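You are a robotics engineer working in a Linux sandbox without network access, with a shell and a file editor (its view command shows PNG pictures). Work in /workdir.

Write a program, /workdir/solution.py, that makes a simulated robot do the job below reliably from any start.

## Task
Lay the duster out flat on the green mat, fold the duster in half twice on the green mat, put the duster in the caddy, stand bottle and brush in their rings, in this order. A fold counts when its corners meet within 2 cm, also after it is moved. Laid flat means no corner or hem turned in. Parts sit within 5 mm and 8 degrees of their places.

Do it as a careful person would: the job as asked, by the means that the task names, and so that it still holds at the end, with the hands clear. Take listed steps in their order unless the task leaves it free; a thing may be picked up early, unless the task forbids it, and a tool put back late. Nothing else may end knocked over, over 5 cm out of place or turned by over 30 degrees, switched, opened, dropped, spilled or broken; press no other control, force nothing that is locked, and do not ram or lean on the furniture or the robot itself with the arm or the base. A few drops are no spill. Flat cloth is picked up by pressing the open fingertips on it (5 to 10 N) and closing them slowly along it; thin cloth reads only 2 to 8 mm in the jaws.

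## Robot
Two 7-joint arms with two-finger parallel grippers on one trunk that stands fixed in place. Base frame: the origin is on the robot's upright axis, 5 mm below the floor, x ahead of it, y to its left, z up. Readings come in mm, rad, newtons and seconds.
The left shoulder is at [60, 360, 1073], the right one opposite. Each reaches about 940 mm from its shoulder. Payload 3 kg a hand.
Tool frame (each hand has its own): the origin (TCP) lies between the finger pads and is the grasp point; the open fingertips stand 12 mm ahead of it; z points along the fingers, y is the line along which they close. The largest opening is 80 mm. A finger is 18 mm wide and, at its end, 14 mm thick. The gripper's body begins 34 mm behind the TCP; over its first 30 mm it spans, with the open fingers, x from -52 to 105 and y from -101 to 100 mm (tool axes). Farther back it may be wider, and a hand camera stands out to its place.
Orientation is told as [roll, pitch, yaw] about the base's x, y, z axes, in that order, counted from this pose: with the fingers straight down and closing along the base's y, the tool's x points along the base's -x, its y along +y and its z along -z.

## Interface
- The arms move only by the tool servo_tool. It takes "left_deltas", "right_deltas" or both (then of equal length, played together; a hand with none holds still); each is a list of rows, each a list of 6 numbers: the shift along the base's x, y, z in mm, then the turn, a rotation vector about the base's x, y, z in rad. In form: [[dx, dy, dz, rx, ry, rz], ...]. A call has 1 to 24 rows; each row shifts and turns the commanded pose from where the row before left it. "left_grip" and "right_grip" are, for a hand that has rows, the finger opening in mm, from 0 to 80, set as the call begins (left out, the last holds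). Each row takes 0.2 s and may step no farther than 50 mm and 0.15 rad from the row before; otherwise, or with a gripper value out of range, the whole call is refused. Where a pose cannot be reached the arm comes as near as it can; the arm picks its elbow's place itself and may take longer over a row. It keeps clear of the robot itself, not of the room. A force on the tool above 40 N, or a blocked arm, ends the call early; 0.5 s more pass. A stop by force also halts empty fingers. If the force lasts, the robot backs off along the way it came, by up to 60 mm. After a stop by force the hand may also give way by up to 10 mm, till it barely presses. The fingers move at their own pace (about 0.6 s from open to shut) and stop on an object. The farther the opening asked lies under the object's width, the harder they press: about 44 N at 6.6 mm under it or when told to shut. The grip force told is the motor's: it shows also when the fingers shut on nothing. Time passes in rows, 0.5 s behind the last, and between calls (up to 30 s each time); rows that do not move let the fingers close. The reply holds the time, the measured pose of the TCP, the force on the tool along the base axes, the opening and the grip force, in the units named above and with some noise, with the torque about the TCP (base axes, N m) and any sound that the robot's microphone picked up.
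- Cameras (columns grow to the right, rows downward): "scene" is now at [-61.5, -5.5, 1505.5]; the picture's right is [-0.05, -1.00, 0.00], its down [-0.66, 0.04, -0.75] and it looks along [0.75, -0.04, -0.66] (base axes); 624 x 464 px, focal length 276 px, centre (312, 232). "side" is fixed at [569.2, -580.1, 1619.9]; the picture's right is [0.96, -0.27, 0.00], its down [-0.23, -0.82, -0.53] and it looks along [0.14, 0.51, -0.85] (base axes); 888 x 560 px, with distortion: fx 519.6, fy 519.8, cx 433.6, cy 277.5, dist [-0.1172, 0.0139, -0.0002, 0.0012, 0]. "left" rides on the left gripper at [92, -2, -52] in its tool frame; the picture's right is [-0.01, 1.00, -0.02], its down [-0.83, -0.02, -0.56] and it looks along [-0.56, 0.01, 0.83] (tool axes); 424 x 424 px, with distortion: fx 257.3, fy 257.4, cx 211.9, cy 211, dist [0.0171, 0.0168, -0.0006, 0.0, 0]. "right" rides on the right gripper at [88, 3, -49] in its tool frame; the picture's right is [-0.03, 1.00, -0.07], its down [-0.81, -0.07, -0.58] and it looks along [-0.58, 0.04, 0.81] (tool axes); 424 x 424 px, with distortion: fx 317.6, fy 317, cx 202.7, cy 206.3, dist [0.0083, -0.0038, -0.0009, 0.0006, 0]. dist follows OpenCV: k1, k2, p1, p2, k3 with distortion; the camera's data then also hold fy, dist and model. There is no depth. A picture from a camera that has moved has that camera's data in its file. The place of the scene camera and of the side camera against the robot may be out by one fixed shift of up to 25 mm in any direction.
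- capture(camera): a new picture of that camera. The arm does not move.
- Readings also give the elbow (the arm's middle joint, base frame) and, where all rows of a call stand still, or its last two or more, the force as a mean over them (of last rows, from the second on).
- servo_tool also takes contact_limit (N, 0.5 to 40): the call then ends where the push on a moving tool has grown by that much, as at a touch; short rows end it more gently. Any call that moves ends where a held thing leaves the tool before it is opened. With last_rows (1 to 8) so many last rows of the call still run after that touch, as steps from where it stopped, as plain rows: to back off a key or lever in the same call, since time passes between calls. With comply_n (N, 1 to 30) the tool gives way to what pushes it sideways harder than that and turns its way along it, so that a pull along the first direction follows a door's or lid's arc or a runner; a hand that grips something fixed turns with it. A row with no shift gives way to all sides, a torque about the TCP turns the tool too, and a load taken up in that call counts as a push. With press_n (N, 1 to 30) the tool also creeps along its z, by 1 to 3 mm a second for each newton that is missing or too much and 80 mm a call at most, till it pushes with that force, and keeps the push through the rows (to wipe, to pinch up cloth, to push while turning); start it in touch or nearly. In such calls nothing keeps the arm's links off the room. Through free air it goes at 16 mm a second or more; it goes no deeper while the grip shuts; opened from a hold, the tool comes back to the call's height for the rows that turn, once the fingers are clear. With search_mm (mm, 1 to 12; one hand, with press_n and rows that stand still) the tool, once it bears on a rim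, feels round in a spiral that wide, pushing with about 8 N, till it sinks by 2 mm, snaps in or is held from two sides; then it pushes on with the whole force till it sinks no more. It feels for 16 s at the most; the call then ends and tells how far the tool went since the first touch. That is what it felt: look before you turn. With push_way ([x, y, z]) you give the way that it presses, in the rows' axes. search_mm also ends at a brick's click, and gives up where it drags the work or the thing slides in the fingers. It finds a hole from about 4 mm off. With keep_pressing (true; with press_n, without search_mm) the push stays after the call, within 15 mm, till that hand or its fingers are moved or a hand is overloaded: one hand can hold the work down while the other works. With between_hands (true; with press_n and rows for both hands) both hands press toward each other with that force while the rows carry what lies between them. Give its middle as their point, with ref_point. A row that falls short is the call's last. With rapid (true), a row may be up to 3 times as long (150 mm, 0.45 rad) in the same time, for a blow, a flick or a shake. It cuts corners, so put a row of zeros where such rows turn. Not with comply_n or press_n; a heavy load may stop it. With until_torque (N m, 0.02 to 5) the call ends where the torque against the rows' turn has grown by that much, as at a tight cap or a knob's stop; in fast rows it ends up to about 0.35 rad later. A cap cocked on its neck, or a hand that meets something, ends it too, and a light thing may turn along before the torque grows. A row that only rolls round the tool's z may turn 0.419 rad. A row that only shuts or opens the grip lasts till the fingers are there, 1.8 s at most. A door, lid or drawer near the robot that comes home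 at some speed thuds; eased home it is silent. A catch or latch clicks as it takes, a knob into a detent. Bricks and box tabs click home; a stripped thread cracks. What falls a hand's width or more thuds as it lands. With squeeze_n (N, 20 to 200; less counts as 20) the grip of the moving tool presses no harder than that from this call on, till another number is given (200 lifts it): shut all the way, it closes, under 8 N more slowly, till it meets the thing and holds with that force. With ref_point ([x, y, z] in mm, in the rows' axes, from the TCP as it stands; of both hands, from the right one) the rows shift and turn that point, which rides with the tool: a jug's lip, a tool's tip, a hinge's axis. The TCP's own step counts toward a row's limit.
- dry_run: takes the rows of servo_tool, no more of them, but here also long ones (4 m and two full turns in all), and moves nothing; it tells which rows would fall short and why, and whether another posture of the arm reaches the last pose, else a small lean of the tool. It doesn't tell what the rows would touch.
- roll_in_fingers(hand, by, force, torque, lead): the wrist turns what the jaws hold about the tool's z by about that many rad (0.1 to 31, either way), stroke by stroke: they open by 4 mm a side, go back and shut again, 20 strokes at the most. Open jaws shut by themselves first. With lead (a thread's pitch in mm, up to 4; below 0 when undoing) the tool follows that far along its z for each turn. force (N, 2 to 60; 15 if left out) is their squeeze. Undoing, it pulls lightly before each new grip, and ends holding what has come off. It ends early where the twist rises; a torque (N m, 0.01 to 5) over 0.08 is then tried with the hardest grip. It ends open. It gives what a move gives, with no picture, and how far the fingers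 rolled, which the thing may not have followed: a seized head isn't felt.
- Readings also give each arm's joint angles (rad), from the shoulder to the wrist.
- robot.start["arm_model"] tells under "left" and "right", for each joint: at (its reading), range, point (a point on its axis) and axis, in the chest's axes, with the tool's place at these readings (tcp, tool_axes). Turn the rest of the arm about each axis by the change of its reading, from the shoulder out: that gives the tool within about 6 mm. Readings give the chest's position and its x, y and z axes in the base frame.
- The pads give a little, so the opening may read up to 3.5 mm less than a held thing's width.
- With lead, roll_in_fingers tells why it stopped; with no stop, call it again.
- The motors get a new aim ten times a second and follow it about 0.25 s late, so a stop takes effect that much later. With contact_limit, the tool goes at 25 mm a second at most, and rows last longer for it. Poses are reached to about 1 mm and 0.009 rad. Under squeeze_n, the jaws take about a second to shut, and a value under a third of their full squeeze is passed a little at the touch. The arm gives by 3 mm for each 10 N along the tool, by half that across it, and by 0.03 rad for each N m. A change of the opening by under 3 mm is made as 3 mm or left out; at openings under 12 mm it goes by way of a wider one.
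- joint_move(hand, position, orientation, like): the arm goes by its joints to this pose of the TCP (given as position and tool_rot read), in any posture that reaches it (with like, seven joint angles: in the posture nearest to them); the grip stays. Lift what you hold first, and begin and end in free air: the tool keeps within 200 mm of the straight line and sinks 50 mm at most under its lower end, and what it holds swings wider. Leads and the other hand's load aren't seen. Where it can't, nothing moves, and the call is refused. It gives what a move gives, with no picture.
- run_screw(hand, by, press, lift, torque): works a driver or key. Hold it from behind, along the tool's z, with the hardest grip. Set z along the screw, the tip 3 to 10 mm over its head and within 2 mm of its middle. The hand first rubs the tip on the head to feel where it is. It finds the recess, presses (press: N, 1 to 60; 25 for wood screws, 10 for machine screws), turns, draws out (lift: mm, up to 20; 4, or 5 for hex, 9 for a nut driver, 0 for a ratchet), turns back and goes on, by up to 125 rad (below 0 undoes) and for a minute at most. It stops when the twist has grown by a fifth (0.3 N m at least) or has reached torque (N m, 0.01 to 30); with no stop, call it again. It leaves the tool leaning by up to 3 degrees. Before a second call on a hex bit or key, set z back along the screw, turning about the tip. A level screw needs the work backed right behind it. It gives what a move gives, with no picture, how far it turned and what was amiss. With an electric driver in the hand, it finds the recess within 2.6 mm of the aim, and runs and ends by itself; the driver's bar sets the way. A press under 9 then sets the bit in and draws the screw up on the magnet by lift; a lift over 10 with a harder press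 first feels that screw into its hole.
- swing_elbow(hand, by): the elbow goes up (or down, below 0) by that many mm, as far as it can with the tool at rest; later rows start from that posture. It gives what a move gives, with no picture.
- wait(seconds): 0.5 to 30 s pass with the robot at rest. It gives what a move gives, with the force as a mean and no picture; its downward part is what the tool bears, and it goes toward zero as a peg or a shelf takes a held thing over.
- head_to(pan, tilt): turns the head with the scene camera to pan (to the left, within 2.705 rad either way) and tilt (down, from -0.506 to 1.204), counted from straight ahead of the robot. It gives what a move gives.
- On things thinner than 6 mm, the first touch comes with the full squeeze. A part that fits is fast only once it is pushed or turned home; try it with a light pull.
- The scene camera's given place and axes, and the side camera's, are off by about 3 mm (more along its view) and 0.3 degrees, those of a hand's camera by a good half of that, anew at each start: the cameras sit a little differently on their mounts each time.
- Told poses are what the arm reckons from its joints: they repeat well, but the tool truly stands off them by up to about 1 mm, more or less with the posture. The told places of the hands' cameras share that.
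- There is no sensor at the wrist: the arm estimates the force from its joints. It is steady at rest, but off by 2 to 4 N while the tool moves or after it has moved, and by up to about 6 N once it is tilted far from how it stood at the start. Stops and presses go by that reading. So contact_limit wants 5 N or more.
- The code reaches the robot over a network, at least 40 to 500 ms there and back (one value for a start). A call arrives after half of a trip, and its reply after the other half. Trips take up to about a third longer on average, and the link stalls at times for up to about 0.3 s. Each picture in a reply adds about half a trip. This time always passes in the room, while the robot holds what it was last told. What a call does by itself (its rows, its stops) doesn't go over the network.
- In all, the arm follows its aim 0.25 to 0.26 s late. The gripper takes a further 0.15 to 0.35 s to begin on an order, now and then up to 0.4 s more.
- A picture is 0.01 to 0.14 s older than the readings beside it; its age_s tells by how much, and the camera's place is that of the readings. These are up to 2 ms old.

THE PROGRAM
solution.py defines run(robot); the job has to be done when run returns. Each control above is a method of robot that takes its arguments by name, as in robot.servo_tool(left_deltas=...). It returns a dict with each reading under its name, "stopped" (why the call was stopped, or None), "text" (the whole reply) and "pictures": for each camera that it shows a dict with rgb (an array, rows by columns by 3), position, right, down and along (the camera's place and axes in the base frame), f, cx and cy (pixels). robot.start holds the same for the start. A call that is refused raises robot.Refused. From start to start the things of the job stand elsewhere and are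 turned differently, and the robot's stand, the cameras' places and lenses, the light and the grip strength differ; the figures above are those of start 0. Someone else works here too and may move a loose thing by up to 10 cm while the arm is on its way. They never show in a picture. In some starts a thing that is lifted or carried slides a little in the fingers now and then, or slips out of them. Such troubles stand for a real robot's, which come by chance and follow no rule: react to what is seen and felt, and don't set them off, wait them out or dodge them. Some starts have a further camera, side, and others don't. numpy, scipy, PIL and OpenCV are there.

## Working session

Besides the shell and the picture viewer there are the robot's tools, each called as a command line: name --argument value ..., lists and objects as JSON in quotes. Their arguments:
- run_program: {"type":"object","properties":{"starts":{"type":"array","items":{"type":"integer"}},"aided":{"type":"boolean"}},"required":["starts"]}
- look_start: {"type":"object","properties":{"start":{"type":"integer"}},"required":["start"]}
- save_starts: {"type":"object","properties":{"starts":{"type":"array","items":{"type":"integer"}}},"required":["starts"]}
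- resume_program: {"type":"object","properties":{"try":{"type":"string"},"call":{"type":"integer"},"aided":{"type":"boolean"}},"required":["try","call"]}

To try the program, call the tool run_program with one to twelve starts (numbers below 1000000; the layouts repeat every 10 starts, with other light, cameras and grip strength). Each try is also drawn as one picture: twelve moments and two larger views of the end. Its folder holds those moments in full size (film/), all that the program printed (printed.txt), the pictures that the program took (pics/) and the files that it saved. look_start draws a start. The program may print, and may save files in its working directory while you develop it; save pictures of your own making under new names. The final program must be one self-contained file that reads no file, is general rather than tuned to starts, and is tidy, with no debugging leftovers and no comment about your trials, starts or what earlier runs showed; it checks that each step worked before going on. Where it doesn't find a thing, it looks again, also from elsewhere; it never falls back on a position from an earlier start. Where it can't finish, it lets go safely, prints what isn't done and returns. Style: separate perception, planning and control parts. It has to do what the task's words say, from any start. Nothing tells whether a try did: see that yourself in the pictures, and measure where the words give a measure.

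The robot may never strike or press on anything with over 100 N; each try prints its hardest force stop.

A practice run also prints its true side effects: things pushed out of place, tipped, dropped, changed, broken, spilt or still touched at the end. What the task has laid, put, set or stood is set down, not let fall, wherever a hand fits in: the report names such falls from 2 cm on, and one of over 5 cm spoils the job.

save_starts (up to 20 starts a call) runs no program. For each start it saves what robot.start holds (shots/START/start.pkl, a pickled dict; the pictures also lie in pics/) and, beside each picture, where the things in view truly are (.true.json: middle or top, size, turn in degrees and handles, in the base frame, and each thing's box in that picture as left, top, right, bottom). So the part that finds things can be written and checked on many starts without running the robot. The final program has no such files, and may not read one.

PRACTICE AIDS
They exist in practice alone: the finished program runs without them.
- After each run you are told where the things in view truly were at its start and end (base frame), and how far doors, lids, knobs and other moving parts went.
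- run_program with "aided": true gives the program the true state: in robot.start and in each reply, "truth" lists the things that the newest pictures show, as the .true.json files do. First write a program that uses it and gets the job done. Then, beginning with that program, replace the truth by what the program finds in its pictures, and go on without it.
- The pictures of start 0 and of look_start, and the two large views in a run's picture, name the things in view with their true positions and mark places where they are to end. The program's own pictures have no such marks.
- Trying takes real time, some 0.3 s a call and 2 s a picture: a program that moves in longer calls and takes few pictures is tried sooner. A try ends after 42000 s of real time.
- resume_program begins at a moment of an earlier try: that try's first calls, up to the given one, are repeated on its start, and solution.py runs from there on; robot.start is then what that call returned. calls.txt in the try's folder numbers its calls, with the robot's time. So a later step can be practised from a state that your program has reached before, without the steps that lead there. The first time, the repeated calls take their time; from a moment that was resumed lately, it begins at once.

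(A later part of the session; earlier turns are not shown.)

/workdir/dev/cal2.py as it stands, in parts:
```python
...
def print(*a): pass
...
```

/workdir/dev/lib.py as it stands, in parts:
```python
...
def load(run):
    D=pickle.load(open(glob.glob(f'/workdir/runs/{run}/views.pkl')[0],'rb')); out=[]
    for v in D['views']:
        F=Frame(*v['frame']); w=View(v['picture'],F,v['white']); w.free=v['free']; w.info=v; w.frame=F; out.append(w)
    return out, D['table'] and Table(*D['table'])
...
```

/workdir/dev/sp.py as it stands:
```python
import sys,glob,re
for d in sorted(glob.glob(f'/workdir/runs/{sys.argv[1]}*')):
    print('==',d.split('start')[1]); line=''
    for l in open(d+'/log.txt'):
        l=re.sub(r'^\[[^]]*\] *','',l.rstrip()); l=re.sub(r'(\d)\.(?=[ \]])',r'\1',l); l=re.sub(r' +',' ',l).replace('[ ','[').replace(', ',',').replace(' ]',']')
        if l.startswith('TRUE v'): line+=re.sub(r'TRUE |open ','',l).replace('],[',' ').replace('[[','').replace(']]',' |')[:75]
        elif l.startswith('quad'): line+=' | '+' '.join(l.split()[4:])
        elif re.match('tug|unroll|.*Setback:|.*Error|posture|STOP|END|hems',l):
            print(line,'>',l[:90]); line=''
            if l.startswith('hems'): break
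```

```bash
cd /workdir && cat src/p4_control.py src/p5_job.py
```

```text
# ----------------------------------------------------------------------------------------------------------------
# Control
# ----------------------------------------------------------------------------------------------------------------

class Rig:
    """The robot, spoken to in the work frame."""

    def __init__(self, robot, frame):
        self.robot, self.reading = robot, robot.start
        self.whites, self.cameras = {}, {}
        self.frame, self.aims = frame, {}
        self.resync(HANDS)

    def use_frame(self, frame):
        self.frame = frame
        self.resync(HANDS)

    def arms(self):
        start = self.robot.start
        return {hand: Arm(start["arm_model"][hand], start["chest position"], self.frame) for hand in HANDS}

    def pose(self, hand):
        axes = Rotation.from_euler("xyz", self.reading[f"{hand}_tool_rot"]).as_matrix() @ FINGERS_DOWN
        return Pose(self.frame.from_base(self.reading[f"{hand}_position"]), self.frame.axes.T @ axes)

    def angles(self, hand):
        return np.array(self.reading[f"{hand}_joint angles"], float)

    def opening(self, hand):
        return self.reading[f"{hand}_gripper_width"]

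    def resync(self, hands):
        self.aims.update({hand: self.pose(hand) for hand in hands})

    def look(self, camera):
        picture = self.robot.capture(camera=camera)["pictures"][camera]
        fingers = [held_at(self.pose(camera), finger)
                   for finger in finger_shapes(self.opening(camera))] if camera in HANDS else ()
        white = self.whites[camera] if camera in self.whites else table_white(picture["rgb"])
        return View(picture, self.frame, white, fingers)

    def camera(self, hand):
        """The hand camera's pose in the tool's frame, and its focal length."""
        if hand not in self.cameras:
            view, tool = self.look(hand), self.pose(hand)
            self.cameras[hand] = Pose((view.eye - tool.point) @ tool.axes, tool.axes.T @ view.axes), view.picture["f"]
        return self.cameras[hand]

    def order(self, control, **arguments):
        try:
            self.reading = control(**arguments)
        except self.robot.Refused as refusal:
            raise Setback(f"the robot refused a move ({refusal})") from refusal

    def servo(self, rows, grip, **options):
        for hand in rows:
            options[f"{hand}_deltas"] = rows[hand]
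            if grip is not None:
                options[f"{hand}_grip"] = float(grip)
        self.order(self.robot.servo_tool, **options)
        return self.reading["stopped"]

    def glide(self, paths, step=40.0, swing=0.14, grip=None, **options):
        """Leads the hands together through their poses. Returns why they were stopped, or None."""
        rows = {hand: [] for hand in paths}
        for goals in zip(*paths.values()):
            changes = np.array([np.r_[goal.point - self.aims[hand].point,
                                      Rotation.from_matrix(goal.axes @ self.aims[hand].axes.T).as_rotvec()]
                                for hand, goal in zip(paths, goals)])
            count = 1 + int(max(length(changes[:, :3]).max() / step, length(changes[:, 3:]).max() / swing))
            for hand, goal, change in zip(paths, goals, changes):
                rows[hand] += [(change.reshape(2, 3) @ self.frame.axes.T / count).ravel().tolist()] * count
                self.aims[hand] = goal
        for first in range(0, max(map(len, rows.values())), 24):
            if self.servo({hand: rows[hand][first:first + 24] for hand in paths}, grip, **options):
                self.resync(paths)
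                return self.reading["stopped"]
        self.resync([hand for hand in paths if length(self.pose(hand).point - self.aims[hand].point) > 2.5])
        return None

    def arrived(self, hand, goal, tolerance=8.0):
        pose = self.pose(hand)
        twist = Rotation.from_matrix(pose.axes @ goal.axes.T).magnitude()
        return length(pose.point - goal.point) < tolerance and twist < 0.1

    def move(self, paths, **options):
        """Glides, and makes sure that the hands got there."""
        stopped = self.glide(paths, **options)
        if stopped:
            raise Setback(f"a move was cut short ({stopped})")
        if not all(self.arrived(hand, poses[-1], 14.0) for hand, poses in paths.items()):
            raise Setback("a hand fell short of its place")

    def pause(self, hands, rows, grip=None, **options):
        self.servo({hand: [[0.0] * 6] * rows for hand in hands}, grip, **options)
        if options or self.reading["stopped"]:
            self.resync(hands)

    def rise(self, hands, height, **options):
        self.glide({hand: [raised(self.aims[hand], height)] for hand in hands}, **options)

    def take_posture(self, hand, pose, posture):
        orientation = Rotation.from_matrix(self.frame.axes @ pose.axes @ FINGERS_DOWN).as_euler("xyz")
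        self.order(self.robot.joint_move, hand=hand, position=self.frame.to_base(pose.point).tolist(),
                   orientation=orientation.tolist(), like=posture.tolist())
        self.resync([hand])

    def press_down(self, poses, above, force):
        """Lowers the hands on to what lies at most that far above the poses, and presses on it."""
        self.move({hand: [raised(pose, above)] for hand, pose in poses.items()}, step=25)
        self.glide({hand: [pose] for hand, pose in poses.items()}, step=2.5, contact_limit=5)
        self.pause(poses, 3, press_n=force, push_way=[0, 0, -1])
# ----------------------------------------------------------------------------------------------------------------
# The job
# ----------------------------------------------------------------------------------------------------------------

FOLD_INSET = 30.0


class Job:
    """The steps of the task, each of which looks, acts and checks."""

    def __init__(self, robot):
        self.rig = Rig(robot, Frame((0.0, 0.0, USUAL_TABLE_HEIGHT), 0.0))
        self.planner = Planner(self.rig.arms(), 0.0)
        self.table = self.caddy = self.duster = None
        self.resting = set()

    # Getting about

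    def approach(self, plan, grip=WIDE_OPEN, alone=True, stage=0):
        """Takes a hand to that stage of its plan."""
        rig, hand, goal, posture = self.rig, plan.hand, plan.poses[stage], plan.postures[stage]
        for other in HANDS:
            if alone and other != hand:
                self.park(other)
        self.resting.discard(hand)
        way = self.planner.transit(hand, rig.angles(hand), goal, posture)
        if rig.glide({hand: way}, step=49, swing=0.149, grip=grip):
            raise Setback(f"the {hand} hand was held up on its way")
        if not rig.arrived(hand, goal) or np.abs(rig.angles(hand) - posture).max() > 1.2:
            log("posture", hand, rig.angles(hand), posture, rig.pose(hand).point - goal.point, "other arm" in rig.reading["text"])  #D
            rig.rise([hand], max(0.0, 260 - rig.pose(hand).point[2]))
            rig.take_posture(hand, raised(goal, max(0.0, 260 - goal.point[2])), posture)
            rig.move({hand: [goal]})

    def park(self, hand):
        if hand not in self.resting:
            self.approach(self.planner.rest(hand), alone=False)
            self.resting.add(hand)

    def view(self, hand, target, half, slant=(0.0, 0.0)):
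        self.approach(self.planner.lookout(hand, self.rig.camera(hand), at(target), half, slant))
        return self.rig.look(hand)

    # Survey

    def survey(self):
        rig = self.rig
        for hand in HANDS:
            self.park(hand)
        near = spot_patch(rig.look("scene"), "green", (750, 0), np.array([400.0, 900.0]), 0.0, 30000)
        views = [self.view("right", near - (20, 0), 290, (0.0, slant)) for slant in (0.15, -0.25)]
        rig.whites["right"] = views[0].white
        height = mat_height(views, near)
        mat, half = find_mat(views, near, height)
        self.settle(Frame(rig.frame.to_base(at(mat.centre, height)), mat.yaw), -half[0] - 30)
        spot = self.planner.choose("right", self.planner.strokes("right", [np.array([-110.0, 20.0])], [0.0], [(0.0, 0.0)]))
        self.approach(spot, grip=36)
        rig.press_down({"right": raised(spot.poses[1], -8)}, 20, 5)
        height = rig.pose("right").point[2] - FINGERTIP
        log("touch", height)  #D
        rig.rise(["right"], 90)
        views = [View(view.picture, rig.frame, view.white) for view in views]
        mat, half = find_mat(views, np.zeros(2), height)
        frame = Frame(rig.frame.to_base(at(mat.centre, height)), rig.frame.yaw + mat.yaw)
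        edge = np.mean([find_table_edge(View(view.picture, frame, view.white), half) for view in views])
        self.settle(frame, edge)
        self.table = Table(edge, half)
        self.locate_caddy()
        self.duster = spot_patch(rig.look("scene"), "red", (0, -150), np.array([200.0, 330.0]), 15.0, 6000)

    def settle(self, frame, edge):
        self.rig.use_frame(frame)
        self.planner = Planner(self.rig.arms(), edge)

    def locate_caddy(self):
        for hand in HANDS:
            self.park(hand)
        near = spot_patch(self.rig.look("scene"), "yellow", (0, 300), np.array([210.0, 500.0]), 20.0, 20000)
        view = self.view("left", near, 230)
        self.rig.whites["left"] = view.white
        self.caddy = find_caddy(view, near, self.caddy)
        log("caddy", self.caddy.centre, self.caddy.yaw)  #D
        self.planner.note_caddy(self.caddy)

    def lane(self):
        """The y along which the duster is folded: on the mat and clear of the caddy."""
        caddy_side = rectangle(self.caddy, CADDY_HALF)[:, 1].min()
        return min(DUSTER_SIDE / 2 + 16 - self.table.mat_half[1], caddy_side - DUSTER_SIDE / 2 - 25)

    # The duster

    def see_duster(self, half, height, slants=((0.0, 0.0),)):
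        views = [self.view("right", self.duster, half, slant) for slant in slants]
        outline = find_duster(views, self.table, self.duster, half + 60.0, height)
        self.duster = middle(outline)
        if caddy_strayed(views[0], self.caddy):
            self.locate_caddy()
        return outline

    def see_quad(self, half, ply):
        quad = Quad(self.see_duster(half, ply.height))
        log("quad", quad.centre, round(quad.yaw, 2), quad.sides.round(), quad.bluntness.round(), round(quad.raggedness), round(area(quad.outline) / DUSTER_SIDE ** 2, 2))  #D
        return quad

    def stroke(self, plans, opening, above, force, step):
        rig = self.rig
        for plan in plans:
            self.approach(plan, grip=opening, alone=plan is plans[0])
        rig.press_down({plan.hand: plan.poses[1] for plan in plans}, above, force)
        paths = {plan.hand: [raised(pose, rig.pose(plan.hand).point[2] - plan.poses[1].point[2])
                             for pose in plan.poses[2:]] for plan in plans}
        rig.glide(paths, step=step, swing=0.1, press_n=force, push_way=[0, 0, -1])
        rig.rise(paths, 80)

    def tug(self, plan):
        log("tug", plan.hand, plan.poses[1].point[:2].round(), plan.poses[-1].point[:2].round(), round(np.arccos(-plan.poses[-1].axes[2, 2]), 1))  #D
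        self.stroke([plan], 0.0, 14, 7, 12)

    def slide_pack(self, start, goal):
        self.stroke([self.planner.shift_pack(start, goal)], WIDE_OPEN, 30, 5, 8)
        self.duster = goal.centre

    def spread(self):
        outline = self.see_duster(170, LAYER, ((0.0, 0.0), (0.0, 0.9)))
        tip = max(find_tips(outline), key=lambda t: t.point[1] - 0.2 * t.point[0] - 30 * t.angle)
        tip = tip._replace(inward=unit(tip.inward + 0.6 * unit(self.duster - tip.point)))
        tip = hook_tip(self, tip)  #D
        self.tug(self.planner.tug(tip, np.array([100.0, self.lane() + DUSTER_SIDE / 2 + 15]), unit((-0.6, -1)), [TIP_INSET]))
        self.duster = np.array([30.0, self.lane() - 30])
        for _ in range(10):
            quad = self.see_quad(250, SHEET)
            goal = Place(np.array([-14.0, self.lane()]), 0.0)
            corners, targets = four_tips(quad.outline), rectangle(goal, DUSTER_SIDE / 2)
            corners = np.where(length(corners - quad.corners)[:, None] < 20, quad.corners, corners)
            if lies_flat(quad, self.table) and (np.abs(corners - targets) < 18).all():
                return quad
            index, goal = self.planner.next_tugs(corners, targets)[0]
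            tip = Tip(corners[index], unit(corners[index - 2] - corners[index]), np.pi / 2)
            self.tug(self.planner.tug(tip, goal, unit(targets[index - 2] - targets[index]), (20, 34, 48, 62)))
        raise Setback("not aligned")

    def scoop(self, plans, ply):
        """Takes the overhanging hem into the jaws."""
        rig, hands = self.rig, [plan.hand for plan in plans]
        for plan in plans:
            self.approach(plan, alone=plan is plans[0])
        rig.move({plan.hand: plan.poses[1:SCOOP_POSES - 1] for plan in plans}, step=20)
        rig.move({plan.hand: [plan.poses[SCOOP_POSES - 1]] for plan in plans}, step=10)
        rig.pause(hands, 2, grip=0)
        log("scooped", [(rig.opening(hand), rig.pose(hand).point, (rig.pose(hand).axes[1] * 10).round()) for hand in hands])  #D
        peek(self, hands)  #D
        if min(map(rig.opening, hands)) < ply.thickness:
            raise Setback("the jaws missed the hem")

    def take_over(self, plans):
        """Carries the hem up to the last pose but one, from where the far hem can be seen."""
        self.rig.move({plan.hand: plan.poses[SCOOP_POSES:-1] for plan in plans}, step=18)

    def lay_hem(self, plans, shifts, ply):
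        rig, hands = self.rig, [plan.hand for plan in plans]
        rig.move({plan.hand: [shifted(plan.poses[-1], at(shift))] for plan, shift in zip(plans, shifts)}, step=12)
        log("release", np.round(shifts).tolist(), [(rig.opening(hand), rig.pose(hand).point) for hand in hands])  #D
        peek(self, hands)  #D
        rig.pause(hands, 2, grip=ply.release)
        rig.rise(hands, 70, step=12)

    def tauten(self, plans):
        """Draws the held hem taut, and returns the plans with the hands that far apart."""
        rig = self.rig
        rig.glide({hand: [shifted(rig.aims[hand], 14 * SIDE[hand] * LEFT)] for hand in HANDS}, step=1.5, contact_limit=5)
        gain = np.mean([SIDE[plan.hand] * (rig.aims[plan.hand].point - plan.poses[0].point)[1] for plan in plans]) - 2.5
        return [plan._replace(poses=[shifted(pose, gain * SIDE[plan.hand] * LEFT) for pose in plan.poses])
                for plan in plans]

    def fold_once(self, quad):
        lane = self.lane()
        goals = np.array([(self.table.edge - SHEET.overhang, lane + SIDE[hand] * DUSTER_SIDE / 2) for hand in HANDS])
        self.stroke(self.planner.haul(quad.corners[[0, 3]], goals).plans, 0.0, 10, 6, 12)
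        self.duster = np.array([self.table.edge + 60, lane])
        quad = self.see_quad(220, SHEET)
        hems = {hand: near_hem(quad.outline, goal[1] - SIDE[hand] * FOLD_INSET) for hand, goal in zip(HANDS, goals)}
        log("hems", hems)  #D
        plans = self.planner.fold_sheet(hems, DUSTER_SIDE / 2 + 8 - self.table.mat_half[0]).plans
        self.scoop(plans, SHEET)
        plans = self.tauten(plans)
        self.take_over(plans)
        misses = []
        for plan in plans:
            expected = np.array([plan.poses[-2].point[0] - SHEET.path[-2][0], lane + SIDE[plan.hand] * DUSTER_SIDE / 2])
            corner = find_corner(self.rig.look(plan.hand), self.table, expected, (1.0, SIDE[plan.hand]), SHEET.height)
            log("corner", plan.hand, expected, corner)  #D
            misses.append(np.zeros(2) if corner is None else corner - expected)
        self.lay_hem(plans, [(1.3 * miss[0], np.mean(misses, axis=0)[1]) for miss in misses], SHEET)
        self.duster = np.array([-90.0, lane])
        return self.see_quad(190, STRIP)

    def fold_twice(self, quad):
        depth, lane = quad.sides[3], self.lane()
        goal = Place(np.array([self.table.edge - STRIP.overhang + depth / 2, lane]), np.pi / 2)
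        place = Place(quad.centre, quad.yaw)
        for _ in range(3):
            self.slide_pack(place, Place(goal.centre, goal.yaw + 0.05 * (goal.yaw - place.yaw)))
            quad = self.see_quad(200, STRIP)
            yaw = heading(quad.corners[2] - quad.corners[3])
            place = Place(quad.corners[1:3].mean(axis=0) - depth / 2 * towards(yaw), yaw + np.pi / 2)
            log("at edge", place.centre - goal.centre, round(yaw, 3), quad.corners.round().tolist())  #D
            if abs(place.centre[0] - goal.centre[0]) < 7 and abs(yaw) < 0.04:
                break
        hem = near_hem(quad.outline, quad.corners[[0, 3], 1].mean())
        far = np.array([DUSTER_SIDE / 2 + 12 - self.table.mat_half[0], hem[1]])
        log("hem", hem)  #D
        plan = self.planner.choose("right", self.planner.folds(hem, far, STRIP), STRIP.release)
        self.scoop([plan], STRIP)
        self.take_over([plan])
        seen = find_far_hem(self.rig.look(plan.hand), self.table, far, STRIP.height)
        log("far hem", far, seen)  #D
        self.lay_hem([plan], [(0.0 if seen is None else 2 * (seen - far[0]), 0.0)], STRIP)
        self.duster = np.array([-90.0, lane])
        return self.see_quad(130, STACK)


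def run(robot):
    job = Job(robot)
    job.survey()
    job.fold_twice(job.fold_once(job.spread()))
```

```bash
cd /workdir && for f in dev/build.py dev/tail.py dev/ed.py dev/lib.py dev/lg.sh dev/x1.py dev/x3.py dev/mont.py; do echo "=== $f"; cat $f; done; ls dev; ls | head -50; ls tries 2>/dev/null | tail -5
```

```text
=== dev/build.py
import sys,glob,re
src="".join(open(f).read().rstrip()+"\n\n\n" for f in sorted(glob.glob('/workdir/src/p*.py'))).rstrip()+"\n"
if sys.argv[1:]==['final']:
    src="".join(l for l in src.splitlines(True) if not l.rstrip().endswith('#D'))
else:
    src+=open('/workdir/dev/tail.py').read()+"".join(open(f).read() for f in sys.argv[1:])
compile(src,'solution.py','exec'); open('/workdir/solution.py','w').write(src); print(len(src.splitlines()),'lines')

import ast,builtins,symtable
G={}; import os; os.chdir('/workdir/tmp'); exec(compile(src,'solution.py','exec'),G)
def walk(t):
    for y in t.get_symbols():
        if t.get_name()!='top' and y.is_global() and y.is_referenced() and y.get_name() not in G and not hasattr(builtins,y.get_name()): print('UNDEFINED',t.get_name(),y.get_name())
    for c in t.get_children(): walk(c)
walk(symtable.symtable(src,'s','exec'))
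tree=ast.parse(src); attrs={}
for c in [n for n in tree.body if isinstance(n,ast.ClassDef)]:
    attrs[c.name]=set(dir(G[c.name]))|{n.attr for n in ast.walk(c) if isinstance(n,ast.Attribute) and isinstance(n.ctx,ast.Store)}
for c in tree.body:
    for n in ast.walk(c):
        if isinstance(n,ast.Attribute):
            o=ast.unparse(n.value).split('.')[-1]; k={'rig':'Rig','planner':'Planner','job':'Job','chart':'Chart','quad':'Quad','self':getattr(c,'name',None)}.get(o)
            if k in attrs and n.attr not in attrs[k] and k!='_Spy': print('NO ATTR',n.lineno,ast.unparse(n))
=== dev/tail.py


# ---- debug tail
import time, pickle, traceback, builtins
np.set_printoptions(precision=1, suppress=True, linewidth=220, legacy="1.25")
_LOG = open("log.txt", "w"); _G = dict(n=0, truth={}, t0=time.time(), t=0, job=None, views=[])
def log(*a): builtins.print(f"[{time.time()-_G['t0']:4.0f}/{_G['t']:5.1f}]", *[round(x, 2) if isinstance(x, float) else x for x in a], file=_LOG, flush=True)
def own():
    d = _G["truth"].get("duster")
    return _G["job"].rig.frame.from_base(np.array(d["own_corners"])) if d else None
def tell(tag):
    C = own()
    if C is None: return
    d = _G["truth"]["duster"]; near = [(f"{i}{j}", (C[i] - C[j]).round().astype(int).tolist()) for i in range(4) for j in range(4) if (C[i, 2], i) > (C[j, 2], j) and length(C[i] - C[j]) < 90]
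    log("  TRUE", tag, C.round().astype(int).tolist(), "open", d["lies_open"], "top", round(d["top_z"] - _G["job"].rig.frame.origin[2]), *near)
def show(charts, borders, tag="v"):
    for chart in charts:
        im = np.uint8((chart.rgb / chart.view.white * 200).clip(0, 255))[..., ::-1].copy(); im[~chart.seen] //= 2
        for b in borders:
            q = np.int32((b - chart.corner) / chart.cell); im[q[::3, 0], q[::3, 1]] = (255, 255, 0)
        im = im[::-1, ::-1].copy(); C = own()
        for i, q in enumerate(C if C is not None else []):
            r, c = np.array(im.shape[:2]) - 1 - np.int32((chart.drawn(q[:2], q[2]) - chart.corner) / chart.cell)
            cv2.circle(im, (int(c), int(r)), 3, (255, 0, 0), 1); cv2.putText(im, str(i), (int(c) + 5, int(r)), 0, 0.5, (255, 0, 0))
        _G["n"] += 1; cv2.imwrite(f"{tag}{_G['n']:02d}.png", im)
    if tag == "v": tell(f"v{_G['n']}")
def peek(job, hands):
    if PEEK:
        for h in hands: job.rig.look(h)
        tell("peek")
PEEK = False
def hook_tip(job, tip): return tip
class _Spy:
    def __init__(self, robot): self._r = robot; self.start = self._note(robot.start); self.Refused = robot.Refused
    def _note(self, r):
        _G["t"] = r.get("time_s", _G["t"]); tr = r.get("truth") or []
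        for t in tr.get("things", tr) if isinstance(tr, dict) else tr: _G["truth"][t["name"] + ("_top" if "top" in t else "")] = t
        return r
    def __getattr__(self, name):
        def call(**kw):
            r = self._note(getattr(self._r, name)(**kw)); _G["calls"] = _G.get("calls", 0) + 1
            if r.get("stopped") and ("contact_limit" not in kw or "40" in r["stopped"]): log("  STOP", name, r["stopped"][:150])
            return r
        return call
_init, _look, _run = Job.__init__, Rig.look, run
def _spy_init(self, robot): _G["job"] = self; _init(self, robot)
def _spy_look(self, camera):
    v = _look(self, camera); _G["views"].append(dict(camera=camera, picture=v.picture, white=v.white, free=v.free, truth=dict(_G["truth"]), frame=(self.frame.origin, self.frame.yaw), n=_G["n"], t=_G["t"])); return v
Job.__init__, Rig.look = _spy_init, _spy_look
def setup(robot): pass
def run(robot):
    _G["rng"] = np.random.default_rng(int(sum(1000 * p["f"] + p["cx"] for p in robot.start["pictures"].values())))
    setup(robot)
    try: _run(_Spy(robot))
    except Exception: log(traceback.format_exc())
    log("END calls", _G.get("calls")); pickle.dump(dict(views=_G["views"], table=_G["job"].table and tuple(_G["job"].table)), open("views.pkl", "wb"))
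=== dev/ed.py
import re
def sub(f,a,b,n=1):
    p='/workdir/'+({'1':'src/p1_geometry.py','2':'src/p2_perception.py','3':'src/p3_planning.py','4':'src/p4_control.py','5':'src/p5_job.py'}.get(str(f),f))
    s=open(p).read(); assert s.count(a)>=1 and (n==0 or s.count(a)==n),(s.count(a),a); open(p,'w').write(s.replace(a,b))
def put(f,name,text,after=None):
    """replace def `name` (or insert after def `after`)"""
    p='/workdir/'+{'1':'src/p1_geometry.py','2':'src/p2_perception.py','3':'src/p3_planning.py','4':'src/p4_control.py','5':'src/p5_job.py'}[str(f)]
    L=open(p).read().rstrip().split('\n'); key=after or name
    hits=[i for i,l in enumerate(L) if re.match(rf'\s{{0,4}}(def|class) {key}\b',l)]; assert len(hits)==1,(key,hits)
    i=hits[0]; ind=len(L[i])-len(L[i].lstrip()); j=i+1
    while j<len(L) and (not L[j].strip() or len(L[j])-len(L[j].lstrip())>ind): j+=1
    k=j
    while not L[k-1].strip(): k-=1
    new=text.strip('\n').split('\n')
    if after: L[k:k]=['']*(1 if ind else 2)+new
    elif text.strip(): L[i:k]=new
    else: L[i:j]=[] if j==len(L) or len(L[j])-len(L[j].lstrip())==ind else ['']
    open(p,'w').write('\n'.join(L).rstrip()+'\n')
=== dev/lib.py
import os,sys,glob,pickle,time,builtins; os.chdir('/workdir/tmp')
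exec("".join(open(f).read()+"\n" for f in sorted(glob.glob('/workdir/src/p*.py'))))
np.set_printoptions(precision=2,suppress=True,linewidth=220,legacy='1.25')
def log(*a):
    if '-v' in sys.argv: print('   ',*a)
def show(*a): pass
def load(run):
    D=pickle.load(open(glob.glob(f'/workdir/runs/{run}/views.pkl')[0],'rb')); out=[]
    for v in D['views']:
        F=Frame(*v['frame']); w=View(v['picture'],F,v['white']); w.free=v['free']; w.info=v; w.frame=F; out.append(w)
    return out, D['table'] and Table(*D['table'])
import json
def world(s):
    S=pickle.load(open(f'/workdir/shots/{s}/start.pkl','rb')); T={}
    for f in glob.glob(f'/workdir/shots/{s}/pics/*.true.json'):
        t=json.load(open(f))
        for x in (t.get('things',t) if isinstance(t,dict) else t): T[x['name']+('_top' if 'top' in x else '')]=x
    m=T['green mat_top']; F=Frame(m['top'],np.radians(m['yaw']+90))
    P=Planner({h:Arm(S['arm_model'][h],S['chest position'],F) for h in HANDS},-210.)
    c=F.from_base(T['caddy']['centre'])[:2]; y=np.radians(T['caddy']['yaw']+90)-F.yaw
    C=Caddy(c,y,c-BAY_OFFSET*towards(y),[Ring(c+spin(RING_OFFSET*(1,k),y),r) for k,r in((1,30),(-1,26))]); P.note_caddy(C)
    parts={p:F.from_base(T[n]['centre'])[:2] for p,n in((BOTTLE,'shelf cleaner bottle'),(BRUSH,'round shelf brush'))}
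    for p in parts: P.note_part(p,parts[p])
    return P,C,parts,F
def jaws(plan):
    z=plan.poses[0].axes[:,2]; e=plan.poses[-1].axes[:,2]
    return f"{plan.hand[0]} sk{np.arcsin(z[1]):+.1f} cam{'L' if plan.poses[0].axes[1,0]>0 else 'R'} dip{np.arctan2(-e[2],e[0]):.1f}"
=== dev/lg.sh
for d in /workdir/runs/$1_*; do echo "== ${d##*_}"; grep -v -E '^\s+(~|\^|try: _run|File .* in run$)|^$|Traceback|no plan' $d/log.txt | grep -E "${2:-.}" | sed -E 's/^\[ *[0-9]+\/ *([0-9]+)\.[0-9]\]/\1/; s/array//g; s/np.float64//g; s/ +/ /g; s/\[ /[/g; s/, /,/g' | cut -c1-${3:-220}; done
=== dev/x1.py
PEEK = False
def peek(job, hands): tell("peek")
def hook_tip(job, tip):
    C = own(); log("tip error", tip.point - C[2, :2], tip.inward, tip.angle)
    return tip
=== dev/x3.py
def _run(robot):
    job = Job(robot); job.survey(); job.spread()
=== dev/mont.py
import sys,glob,cv2,numpy as np
def mont(files,out,cols=4,w=450,label=True):
    ims=[]
    for f in files:
        im=cv2.imread(f) if isinstance(f,str) else f
        s=w/im.shape[1]
        im=cv2.resize(im,None,fx=s,fy=s,interpolation=cv2.INTER_AREA if s<1 else cv2.INTER_CUBIC)
        if label and isinstance(f,str): cv2.putText(im,f.split('/')[-1][:-4],(3,14),0,0.5,(0,255,255),1)
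        ims.append(im)
    rows=[]
    for i in range(0,len(ims),cols):
        r=ims[i:i+cols]; h=max(x.shape[0] for x in r)
        row=np.zeros((h,w*cols,3),np.uint8)
        for k,x in enumerate(r): row[:x.shape[0],k*w:k*w+min(w,x.shape[1])]=x[:,:w]
        rows.append(row)
    cv2.imwrite(out,np.vstack(rows))
if __name__=='__main__':
    mont(sys.argv[4:],sys.argv[1],int(sys.argv[2]),int(sys.argv[3]))
base.py
build.py
cal1.py
cal2.py
e1.py
e10.py
e11.py
e12.py
e13.py
e2.py
e3.py
e4.py
e5.py
e6.py
e7.py
e8.py
e9.py
ed.py
kin.py
lg.sh
lib.py
m2.py
mont.py
show.py
sp.py
tail.py
test_plan.py
test_static.py
x1.py
x2.py
x3.py
dev
pics
runs
shots
solution.py
src
start0
tmp
```

View /workdir/start0/pics/000_side.png

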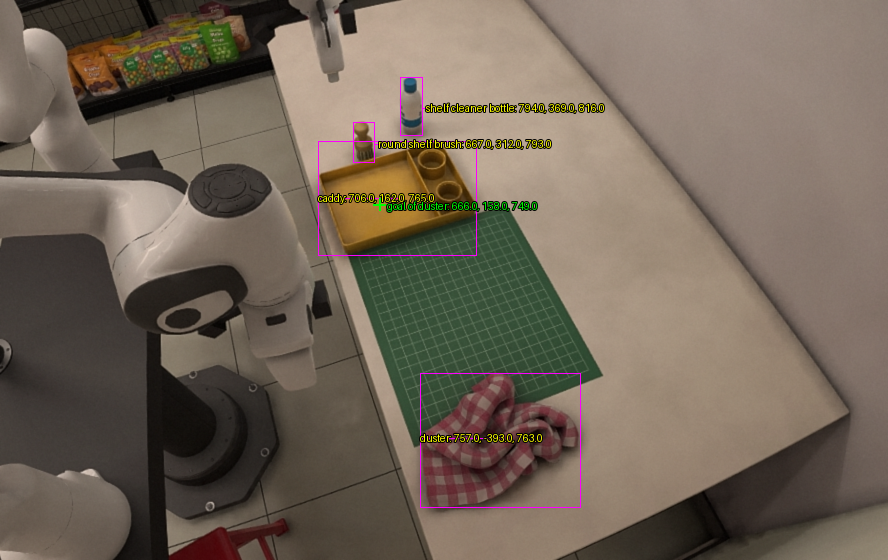

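```bash
cd /workdir && ls -t dev/e*.py | head -20; ls runs | tr '\n' ' '; echo; for f in dev/e13.py dev/e12.py; do echo "=== $f"; cat $f; done
```

```text
dev/ed.py
dev/e13.py
dev/e12.py
dev/e11.py
dev/e10.py
dev/e9.py
dev/e8.py
dev/e7.py
dev/e6.py
dev/e5.py
dev/e4.py
dev/e3.py
dev/e2.py
dev/e1.py
002_start0 003_start0 003_start1 003_start2 003_start4 003_start6 003_start8 004_start8 005_start8 006_start1 006_start10 006_start11 006_start12 006_start17 006_start18 006_start2 006_start21 006_start22 006_start6 006_start7 006_start8 007_start0 007_start1 007_start11 007_start12 007_start17 007_start18 007_start2 007_start5 007_start6 007_start7 007_start8 007_start9 008_start18 009_start18 010_start18 011_start18 012_start18 013_start18 014_start18 015_start18 016_start18 017_start18 018_start18 019_start18 020_start10 020_start13 020_start30 020_start31 020_start32 020_start33 020_start34 020_start35 020_start36 020_start37 020_start38 020_start39 021_start40 021_start41 021_start42 021_start43 021_start44 021_start45 021_start46 021_start47 021_start48 021_start49 022_start48 023_start47 023_start48 024_start47 024_start48 025_start47 025_start48 026_start47 026_start48 027_start48 028_start48 029_start47 029_start48 030_start40 030_start41 030_start42 030_start43 030_start44 030_start45 030_start46 030_start47 030_start48 030_start49 031_start40 031_start41 031_start43 031_start45 031_start46 031_start47 031_start49 
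=== dev/e13.py
def view(g, h, c, H, back0=0, dy=0):
    c = np.asarray(c, float); b = bearing(h, c)
    for back in range(back0, 500, 10):
        p, R = cam_pose(g, h, c + [-back * np.cos(b), -back * np.sin(b), H], c, b)
        p = p + [0, dy, 0]
        if stretch(h, p, R) < 700: break
    travel(g, {h: (p, R)}, **{h + "_grip": 80})
    return g.look(h), g.measured(h)
def run(robot):
    g = Rig(robot); D = {}
    travel(g, {"left": ([380, 400, 1100], tool_rot(0)), "right": ([380, -380, 1100], tool_rot(0))})
    D["scene"] = g.look("scene"), None
    M, a, zt = mat_frame(g)
    D["mat"] = view(g, "right", M(-30, 0), 450)
    D["mat2"] = view(g, "right", M(-30, 0), 450, dy=-200)
    travel(g, {"right": ([380, -380, 1100], tool_rot(0))})
    cd = np.array(g.truth["caddy"]["centre"])
    D["caddy"] = view(g, "left", cd, 330)
    D["things"] = view(g, "left", cd + [0, 200, 0], 400)
    for n, k in (("bottle", "shelf cleaner bottle"), ("brush", "round shelf brush")):
        c = np.array(g.truth[k]["centre"]); c[2] = zt + 200
        travel(g, {"left": (c, reach_rot("left", c, bearing("left", c)))})
        D[n] = g.look("left"), g.measured("left")
    D["truth"] = g.truth
    pickle.dump(D, open("data.pkl", "wb"))
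=== dev/e12.py
def run(robot):
    g = Rig(robot)
    g.look("scene")
    M, a, zt = mat_frame(g)
    th = 0.05; u = rot_about(UP, th) @ [1, 0, 0]; v = np.cross(UP, u)
    E = np.array([559.5, -146.5, zt]) + 10 * v
    h = "right"; obs = "left"; beta = -0.3; cam = -1
    travel(g, {obs: cam_pose(g, obs, E + 60 * u + 270 * v + 170 * UP, E + 80 * u + 50 * UP, -1.5)})
    def go(*pts, **kw): g.path({h: [(E + x * u + z * UP, clamp_rot(th, ps, beta, cam)) for x, z, ps in pts]}, **kw)
    travel(g, {h: (E - 40 * u + 150 * UP, clamp_rot(th, 1.57, beta, cam))}, right_grip=80)
    ps = 0.55; gx, gz = -20 * np.cos(ps) + 6 * np.sin(ps), 20 * np.sin(ps) + 6 * np.cos(ps)
    go((-90, 80, 0.9), (-90, gz, ps)); go((gx, gz, ps), step=15); g.state(h); g.look(obs)
    g.still(h, 2, grip=0); brief(g, [h], "shut"); g.look(obs)
    go((-70, 70, 0.8), (-40, 110, 1.1), step=20); g.look(obs)
    go((20, 135, 1.4), (90, 115, 1.7), step=20); g.look(obs)
    go((135, 75, 1.8), (150, 45, 1.8), step=12); g.state(h); g.look(obs); g.look(h)
    g.still(h, 2, grip=80); g.look(obs)
    go((170, 100, 1.7), step=15); g.look(obs)
    survey(g, E + 100 * u, zt, "fold2", H=300); print(gaps(g))
```

```bash
cd /workdir && python - <<'E'
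import json,glob
T={}
for f in glob.glob('shots/0/pics/*.true.json'):
    t=json.load(open(f))
    for x in (t.get('things',t) if isinstance(t,dict) else t): T[x['name']+('_top' if 'top' in x else '')]=x
for k,v in T.items(): print(k,json.dumps(v)[:900])
E
python dev/sp.py 031 | head -80
```

```text
duster {"name": "duster", "centre": [757.0, -393.0, 763.0], "corners": [[792.0, -290.0, 753.0], [629.0, -355.0, 752.0], [609.0, -460.0, 749.0], [868.0, -434.0, 748.0]], "top_z": 804.0, "own_corners": [[747.0, -414.0, 747.0], [868.0, -434.0, 748.0], [732.0, -291.0, 749.0], [609.0, -460.0, 749.0]], "lies_open": 0.36}
green mat_top {"name": "green mat", "top": [772.0, -140.0, 745.0], "size": [420.0, 360.0], "yaw": -85.0}
caddy_top {"name": "caddy", "top": [666.0, 158.0, 749.0], "size": [200.0, 200.0], "yaw": -84.0}
caddy {"name": "caddy", "centre": [706.0, 162.0, 765.0], "size": [210.0, 290.0, 40.0], "yaw": -84.0, "tilt": 0, "foot_top_z": [745.0, 785.0], "box": [76, 58, 249, 252]}
shelf cleaner bottle {"name": "shelf cleaner bottle", "centre": [794.0, 369.0, 816.0], "size": [49.0, 49.0, 142.0], "yaw": -98.0, "tilt": 0, "foot_top_z": [745.0, 887.0], "box": [283, 199, 335, 272]}
round shelf brush {"name": "round shelf brush", "centre": [667.0, 312.0, 793.0], "size": [42.0, 42.0, 96.0], "yaw": -75.0, "tilt": 0, "foot_top_z": [745.0, 841.0], "box": [261, 130, 302, 178]}
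== 40
v2 -49,-272,2 70,-302,3 -53,-148,4 -190,-306,4 | 0.36 top 59 > tug right [-41 -155] [86 125] 0.7
v3 -45,-297,3 214,-163,3 105,126,7 -163,-20,5 | 0.93 top 15 | [322 315 293 306] [6 2 0 12] 8 0.93 > tug right [-155 -30] [-177 61] 0.0
v4 -130,-238,3 173,-175,3 119,128,7 -181,72,5 | 0.98 top 13 | [321 309 323 314] [2 3 7 15] 11 0.99 > tug right [-171 57] [-165 91] 0.0
v5 -159,-208,3 150,-180,3 128,128,7 -172,105,5 | 0.98 top 16 | [317 308 325 317] [1 3 6 11] 12 0.99 > tug right [-163 91] [-165 103] 0.0
v6 -169,-197,3 141,-180,3 132,128,7 -173,117,5 | 0.98 top 13 | [317 308 324 321] [1 2 5 6] 10 1.0 > END calls 60
== 41
v2 6,-307,3 123,-345,3 -22,-179,5 -123,-313,6 | 0.32 top 59 > tug right [-10 -190] [9 129] 0.4
v3 11,-311,3 209,-102,3 15,142,5 -186,-95,6 | 0.89 top 13 | [313 312 278 287] [3 1 0 5] 10 0.87 > tug right [-166 -99] [-189 29] 0.0
v4 -106,-255,3 183,-126,3 35,150,5 -200,46,6 | 0.9 top 18 | [278 300 323 295] [7 1 12 19] 20 0.88 > tug left [44 114] [100 126] 0.1
v5 -103,-242,3 183,-126,3 100,156,5 -192,60,6 | 0.94 top 8 | [308 305 303 307] [5 6 12 19] 13 0.92 > tug right [-77 -218] [-123 -219] 0.0
v6 -154,-233,3 154,-167,3 99,139,5 -192,60,6 | 0.92 top 11 | [288 316 303 297] [5 1 3 8] 10 0.9 > tug right [-167 45] [-189 89] 0.0
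v7 -182,-207,3 130,-169,3 99,138,5 -210,106,6 | 0.98 top 7 | [315 302 311 315] [1 0 5 10] 10 0.95 > tug left [90 115] [106 126] 0.2
v8 -178,-199,3 131,-168,3 113,144,5 -196,114,6 | 0.97 top 7 | [311 313 306 314] [0 3 2 6] 7 0.96 > tug right [92 -141] [105 -152] 0.6
v9 -168,-202,3 144,-172,3 114,139,5 -195,113,6 | 0.99 top 6 | [306 320 313 313] [1 2 5 2] 8 0.97 > tug left [97 124] [122 121] 0.3
v10 -169,-191,3 144,-172,3 140,131,5 -171,126,6 | 0.99 top 8 | [306 313 310 317] [1 2 5 3] 11 0.96 > END calls 102
== 43
v2 -45,-309,4 52,-382,2 -8,-151,5 -186,-289,4 | 0.34 top 60 > tug right [-8 -161] [93 107] 0.0
v3 -26,-322,3 137,-195,6 95,113,5 -167,-58,4 | 0.82 top 25 | [336 322 237 302] [5 13 16 9] 13 0.84 > tug right [-156 -65] [-183 59] 0.0
v4 -143,-246,3 135,-194,5 119,115,5 -189,67,5 | 0.91 top 28 | [304 314 290 311] [35 1 8 15] 25 0.91 > tug right [-155 22] [-189 77] 0.0
v5 -209,-192,3 103,-179,3 95,132,6 -217,124,5 | 0.98 top 9 | [324 311 317 324] [0 2 4 11] 9 1.0 > tug right [94 -168] [113 -184] 0.0
v6 -193,-202,3 121,-192,3 107,123,6 -208,112,5 | 0.99 top 7 | [322 319 318 320] [3 1 2 12] 9 1.01 > tug right [93 110] [119 101] 0.0
v7 -194,-194,3 122,-194,3 132,113,6 -183,123,5 | 0.99 top 9 | [322 313 314 323] [5 1 1 15] 11 1.0 > tug right [104 -183] [119 -196] 0.0
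v8 -178,-205,3 136,-205,3 135,110,6 -179,112,5 | 1.0 top 8 | [320 322 317 316] [4 1 1 10] 7 1.0 > END calls 73
== 45
v2 38,-199,3 122,-282,3 73,-66,5 -87,-151,5 | 0.33 top 59 > tug right [74 -81] [88 129] 0.5
v3 79,-285,3 211,-152,5 100,136,7 -130,-66,6 | 0.81 top 38 | [338 310 225 310] [13 14 1 13] 11 0.82 > tug right [-126 -79] [-165 65] 0.0
v4 -97,-232,3 199,-154,3 135,141,7 -160,75,5 | 0.93 top 30 | [313 309 299 309] [2 21 5 16] 15 0.93 > tug right [-85 -217] [-129 -214] 0.0
v5 -140,-224,3 170,-191,3 141,122,7 -158,84,5 | 0.97 top 18 | [316 318 315 307] [1 4 5 12] 9 0.97 > tug right [-152 67] [-159 95] 0.0
v6 -160,-203,3 151,-190,3 142,121,7 -164,110,5 | 0.98 top 16 | [322 316 318 309] [1 6 5 4] 10 0.99 > tug right [-155 92] [-153 107] 0.0
v7 -170,-191,3 142,-190,3 144,122,7 -161,124,5 | 1.0 top 17 | [321 313 319 316] [1 5 5 4] 9 1.0 > END calls 64
== 46
v2 -25,-266,3 72,-341,3 -2,-125,4 -167,-249,5 | 0.34 top 60 > tug right [0 -139] [72 128] 0.6
v3 -14,-292,3 165,-160,3 93,140,5 -166,-30,5 | 0.84 top 28 | [316 312 247 303] [6 8 6 11] 11 0.84 > tug right [-156 -39] [-189 65] 0.0
v4 -124,-232,3 156,-156,5 108,141,5 -194,76,5 | 0.89 top 31 | [297 308 285 311] [0 1 6 15] 19 0.9 > tug right [-119 -213] [-147 -214] 0.0
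v5 -155,-229,3 154,-171,3 111,126,5 -194,77,5 | 0.93 top 30 | [296 314 301 311] [1 4 0 12] 14 0.92 > tug right [-179 66] [-189 89] 0.0
v6 -174,-214,3 138,-175,3 107,130,6 -202,100,5 | 0.98 top 11 | [318 311 314 313] [0 4 5 10] 8 0.97 > tug right [81 104] [90 106] 0.8
v7 -173,-210,3 138,-175,3 117,133,7 -194,105,5 | 0.99 top 11 | [316 315 313 316] [1 1 3 11] 8 0.97 > tug right [-183 90] [-177 107] 0.0
v8 -184,-196,3 130,-178,3 118,133,7 -186,120,5 | 0.98 top 16 | [310 314 318 317] [1 2 4 13] 11 0.97 > tug right [117 -166] [121 -172] 0.4
v9 -182,-197,3 134,-182,3 118,133,7 -186,120,5 | 0.99 top 16 | [312 319 317 316] [1 2 4 12] 9 0.98 > tug right [89 105] [90 106] 0.8
v10 -182,-197,3 134,-182,3 120,133,7 -186,120,5 | 0.99 top 14 | [313 319 316 316] [0 2 3 11] 8 0.99 > tug right [118 -171] [121 -172] 0.4
v11 -179,-198,3 137,-181,3 120,133,7 -187,119,5 | 1.0 top 14 | [313 320 317 317] [1 1 4 10] 8 0.99 > tug right [89 106] [90 106] 0.8
v12 -179,-198,3 137,-181,3 121,133,7 -187,119,5 | 1.0 top 14 | [313 320 316 317] [1 0 4 8] 7 0.99 > tug right [89 106] [90 106] 0.8
 > <run_path>.Setback: not aligned
 > END calls 121
== 47
v2 10,-304,2 126,-351,2 7,-169,4 -134,-307,4 | 0.35 top 59 > tug right [12 -179] [72 125] 0.6
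v3 39,-315,2 194,-161,4 86,126,7 -147,-75,4 | 0.84 top 29 | [332 314 245 312] [7 11 10 12] 10 0.85 > tug right [-138 -83] [-189 43] 0.0
v4 -112,-254,2 184,-164,2 108,130,7 -190,52,4 | 0.98 top 10 | [319 310 320 312] [2 7 4 14] 10 0.98 > tug right [-178 37] [-177 79] 0.0
v5 -152,-220,2 154,-174,2 114,133,7 -185,92,4 | 0.97 top 14 | [314 314 324 309] [2 4 6 17] 12 0.98 > tug right [-174 74] [-177 97] 0.0
v6 -174,-198,2 134,-175,2 118,133,7 -186,115,4 | 0.97 top 12 | [319 310 316 315] [1 3 4 4] 8 0.98 > tug right [122 -163] [125 -176] 0.5
v7 -174,-198,2 139,-185,2 121,130,6 -186,115,4 | 0.99 top 10 | [321 320 316 313] [1 4 2 3] 8 0.99 > tug right [87 95] [92 93] 0.7
v8 -174,-198,2 139,-185,2 127,127,7 -183,116,4 | 1.0 top 10 | [322 318 315 317] [2 4 0 3] 7 1.0 > END calls 79
== 49
v2 5,-255,3 131,-264,3 -49,-149,3 -127,-303,5 | 0.34 top 56 > tug right [-48 -146] [92 128] 0.1
v3 -25,-254,3 237,-139,3 89,128,3 -133,30,4 | 0.9 top 27 | [292 318 300 303] [4 23 9 15] 20 0.89 > tug right [-22 -235] [-93 -240] 0.0
v4 -100,-256,3 199,-193,3 146,112,15 -135,42,5 | 0.94 top 15 | [299 317 306 303] [3 8 3 9] 7 0.92 > tug right [-126 32] [-153 86] 0.0
v5 -137,-218,3 170,-195,3 147,117,15 -158,95,5 | 0.99 top 15 | [323 313 319 313] [2 9 6 13] 10 0.98 > tug right [-127 -202] [-141 -198] 0.0
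v6 -151,-215,3 159,-203,3 148,111,15 -158,95,5 | 0.99 top 15 | [318 316 317 311] [1 6 6 10] 7 0.98 > tug right [-150 84] [-153 98] 0.0
v7 -157,-207,3 152,-201,3 146,111,15 -160,107,5 | 1.0 top 15 | [321 314 319 314] [2 8 6 4] 8 0.99 > END calls 66
```

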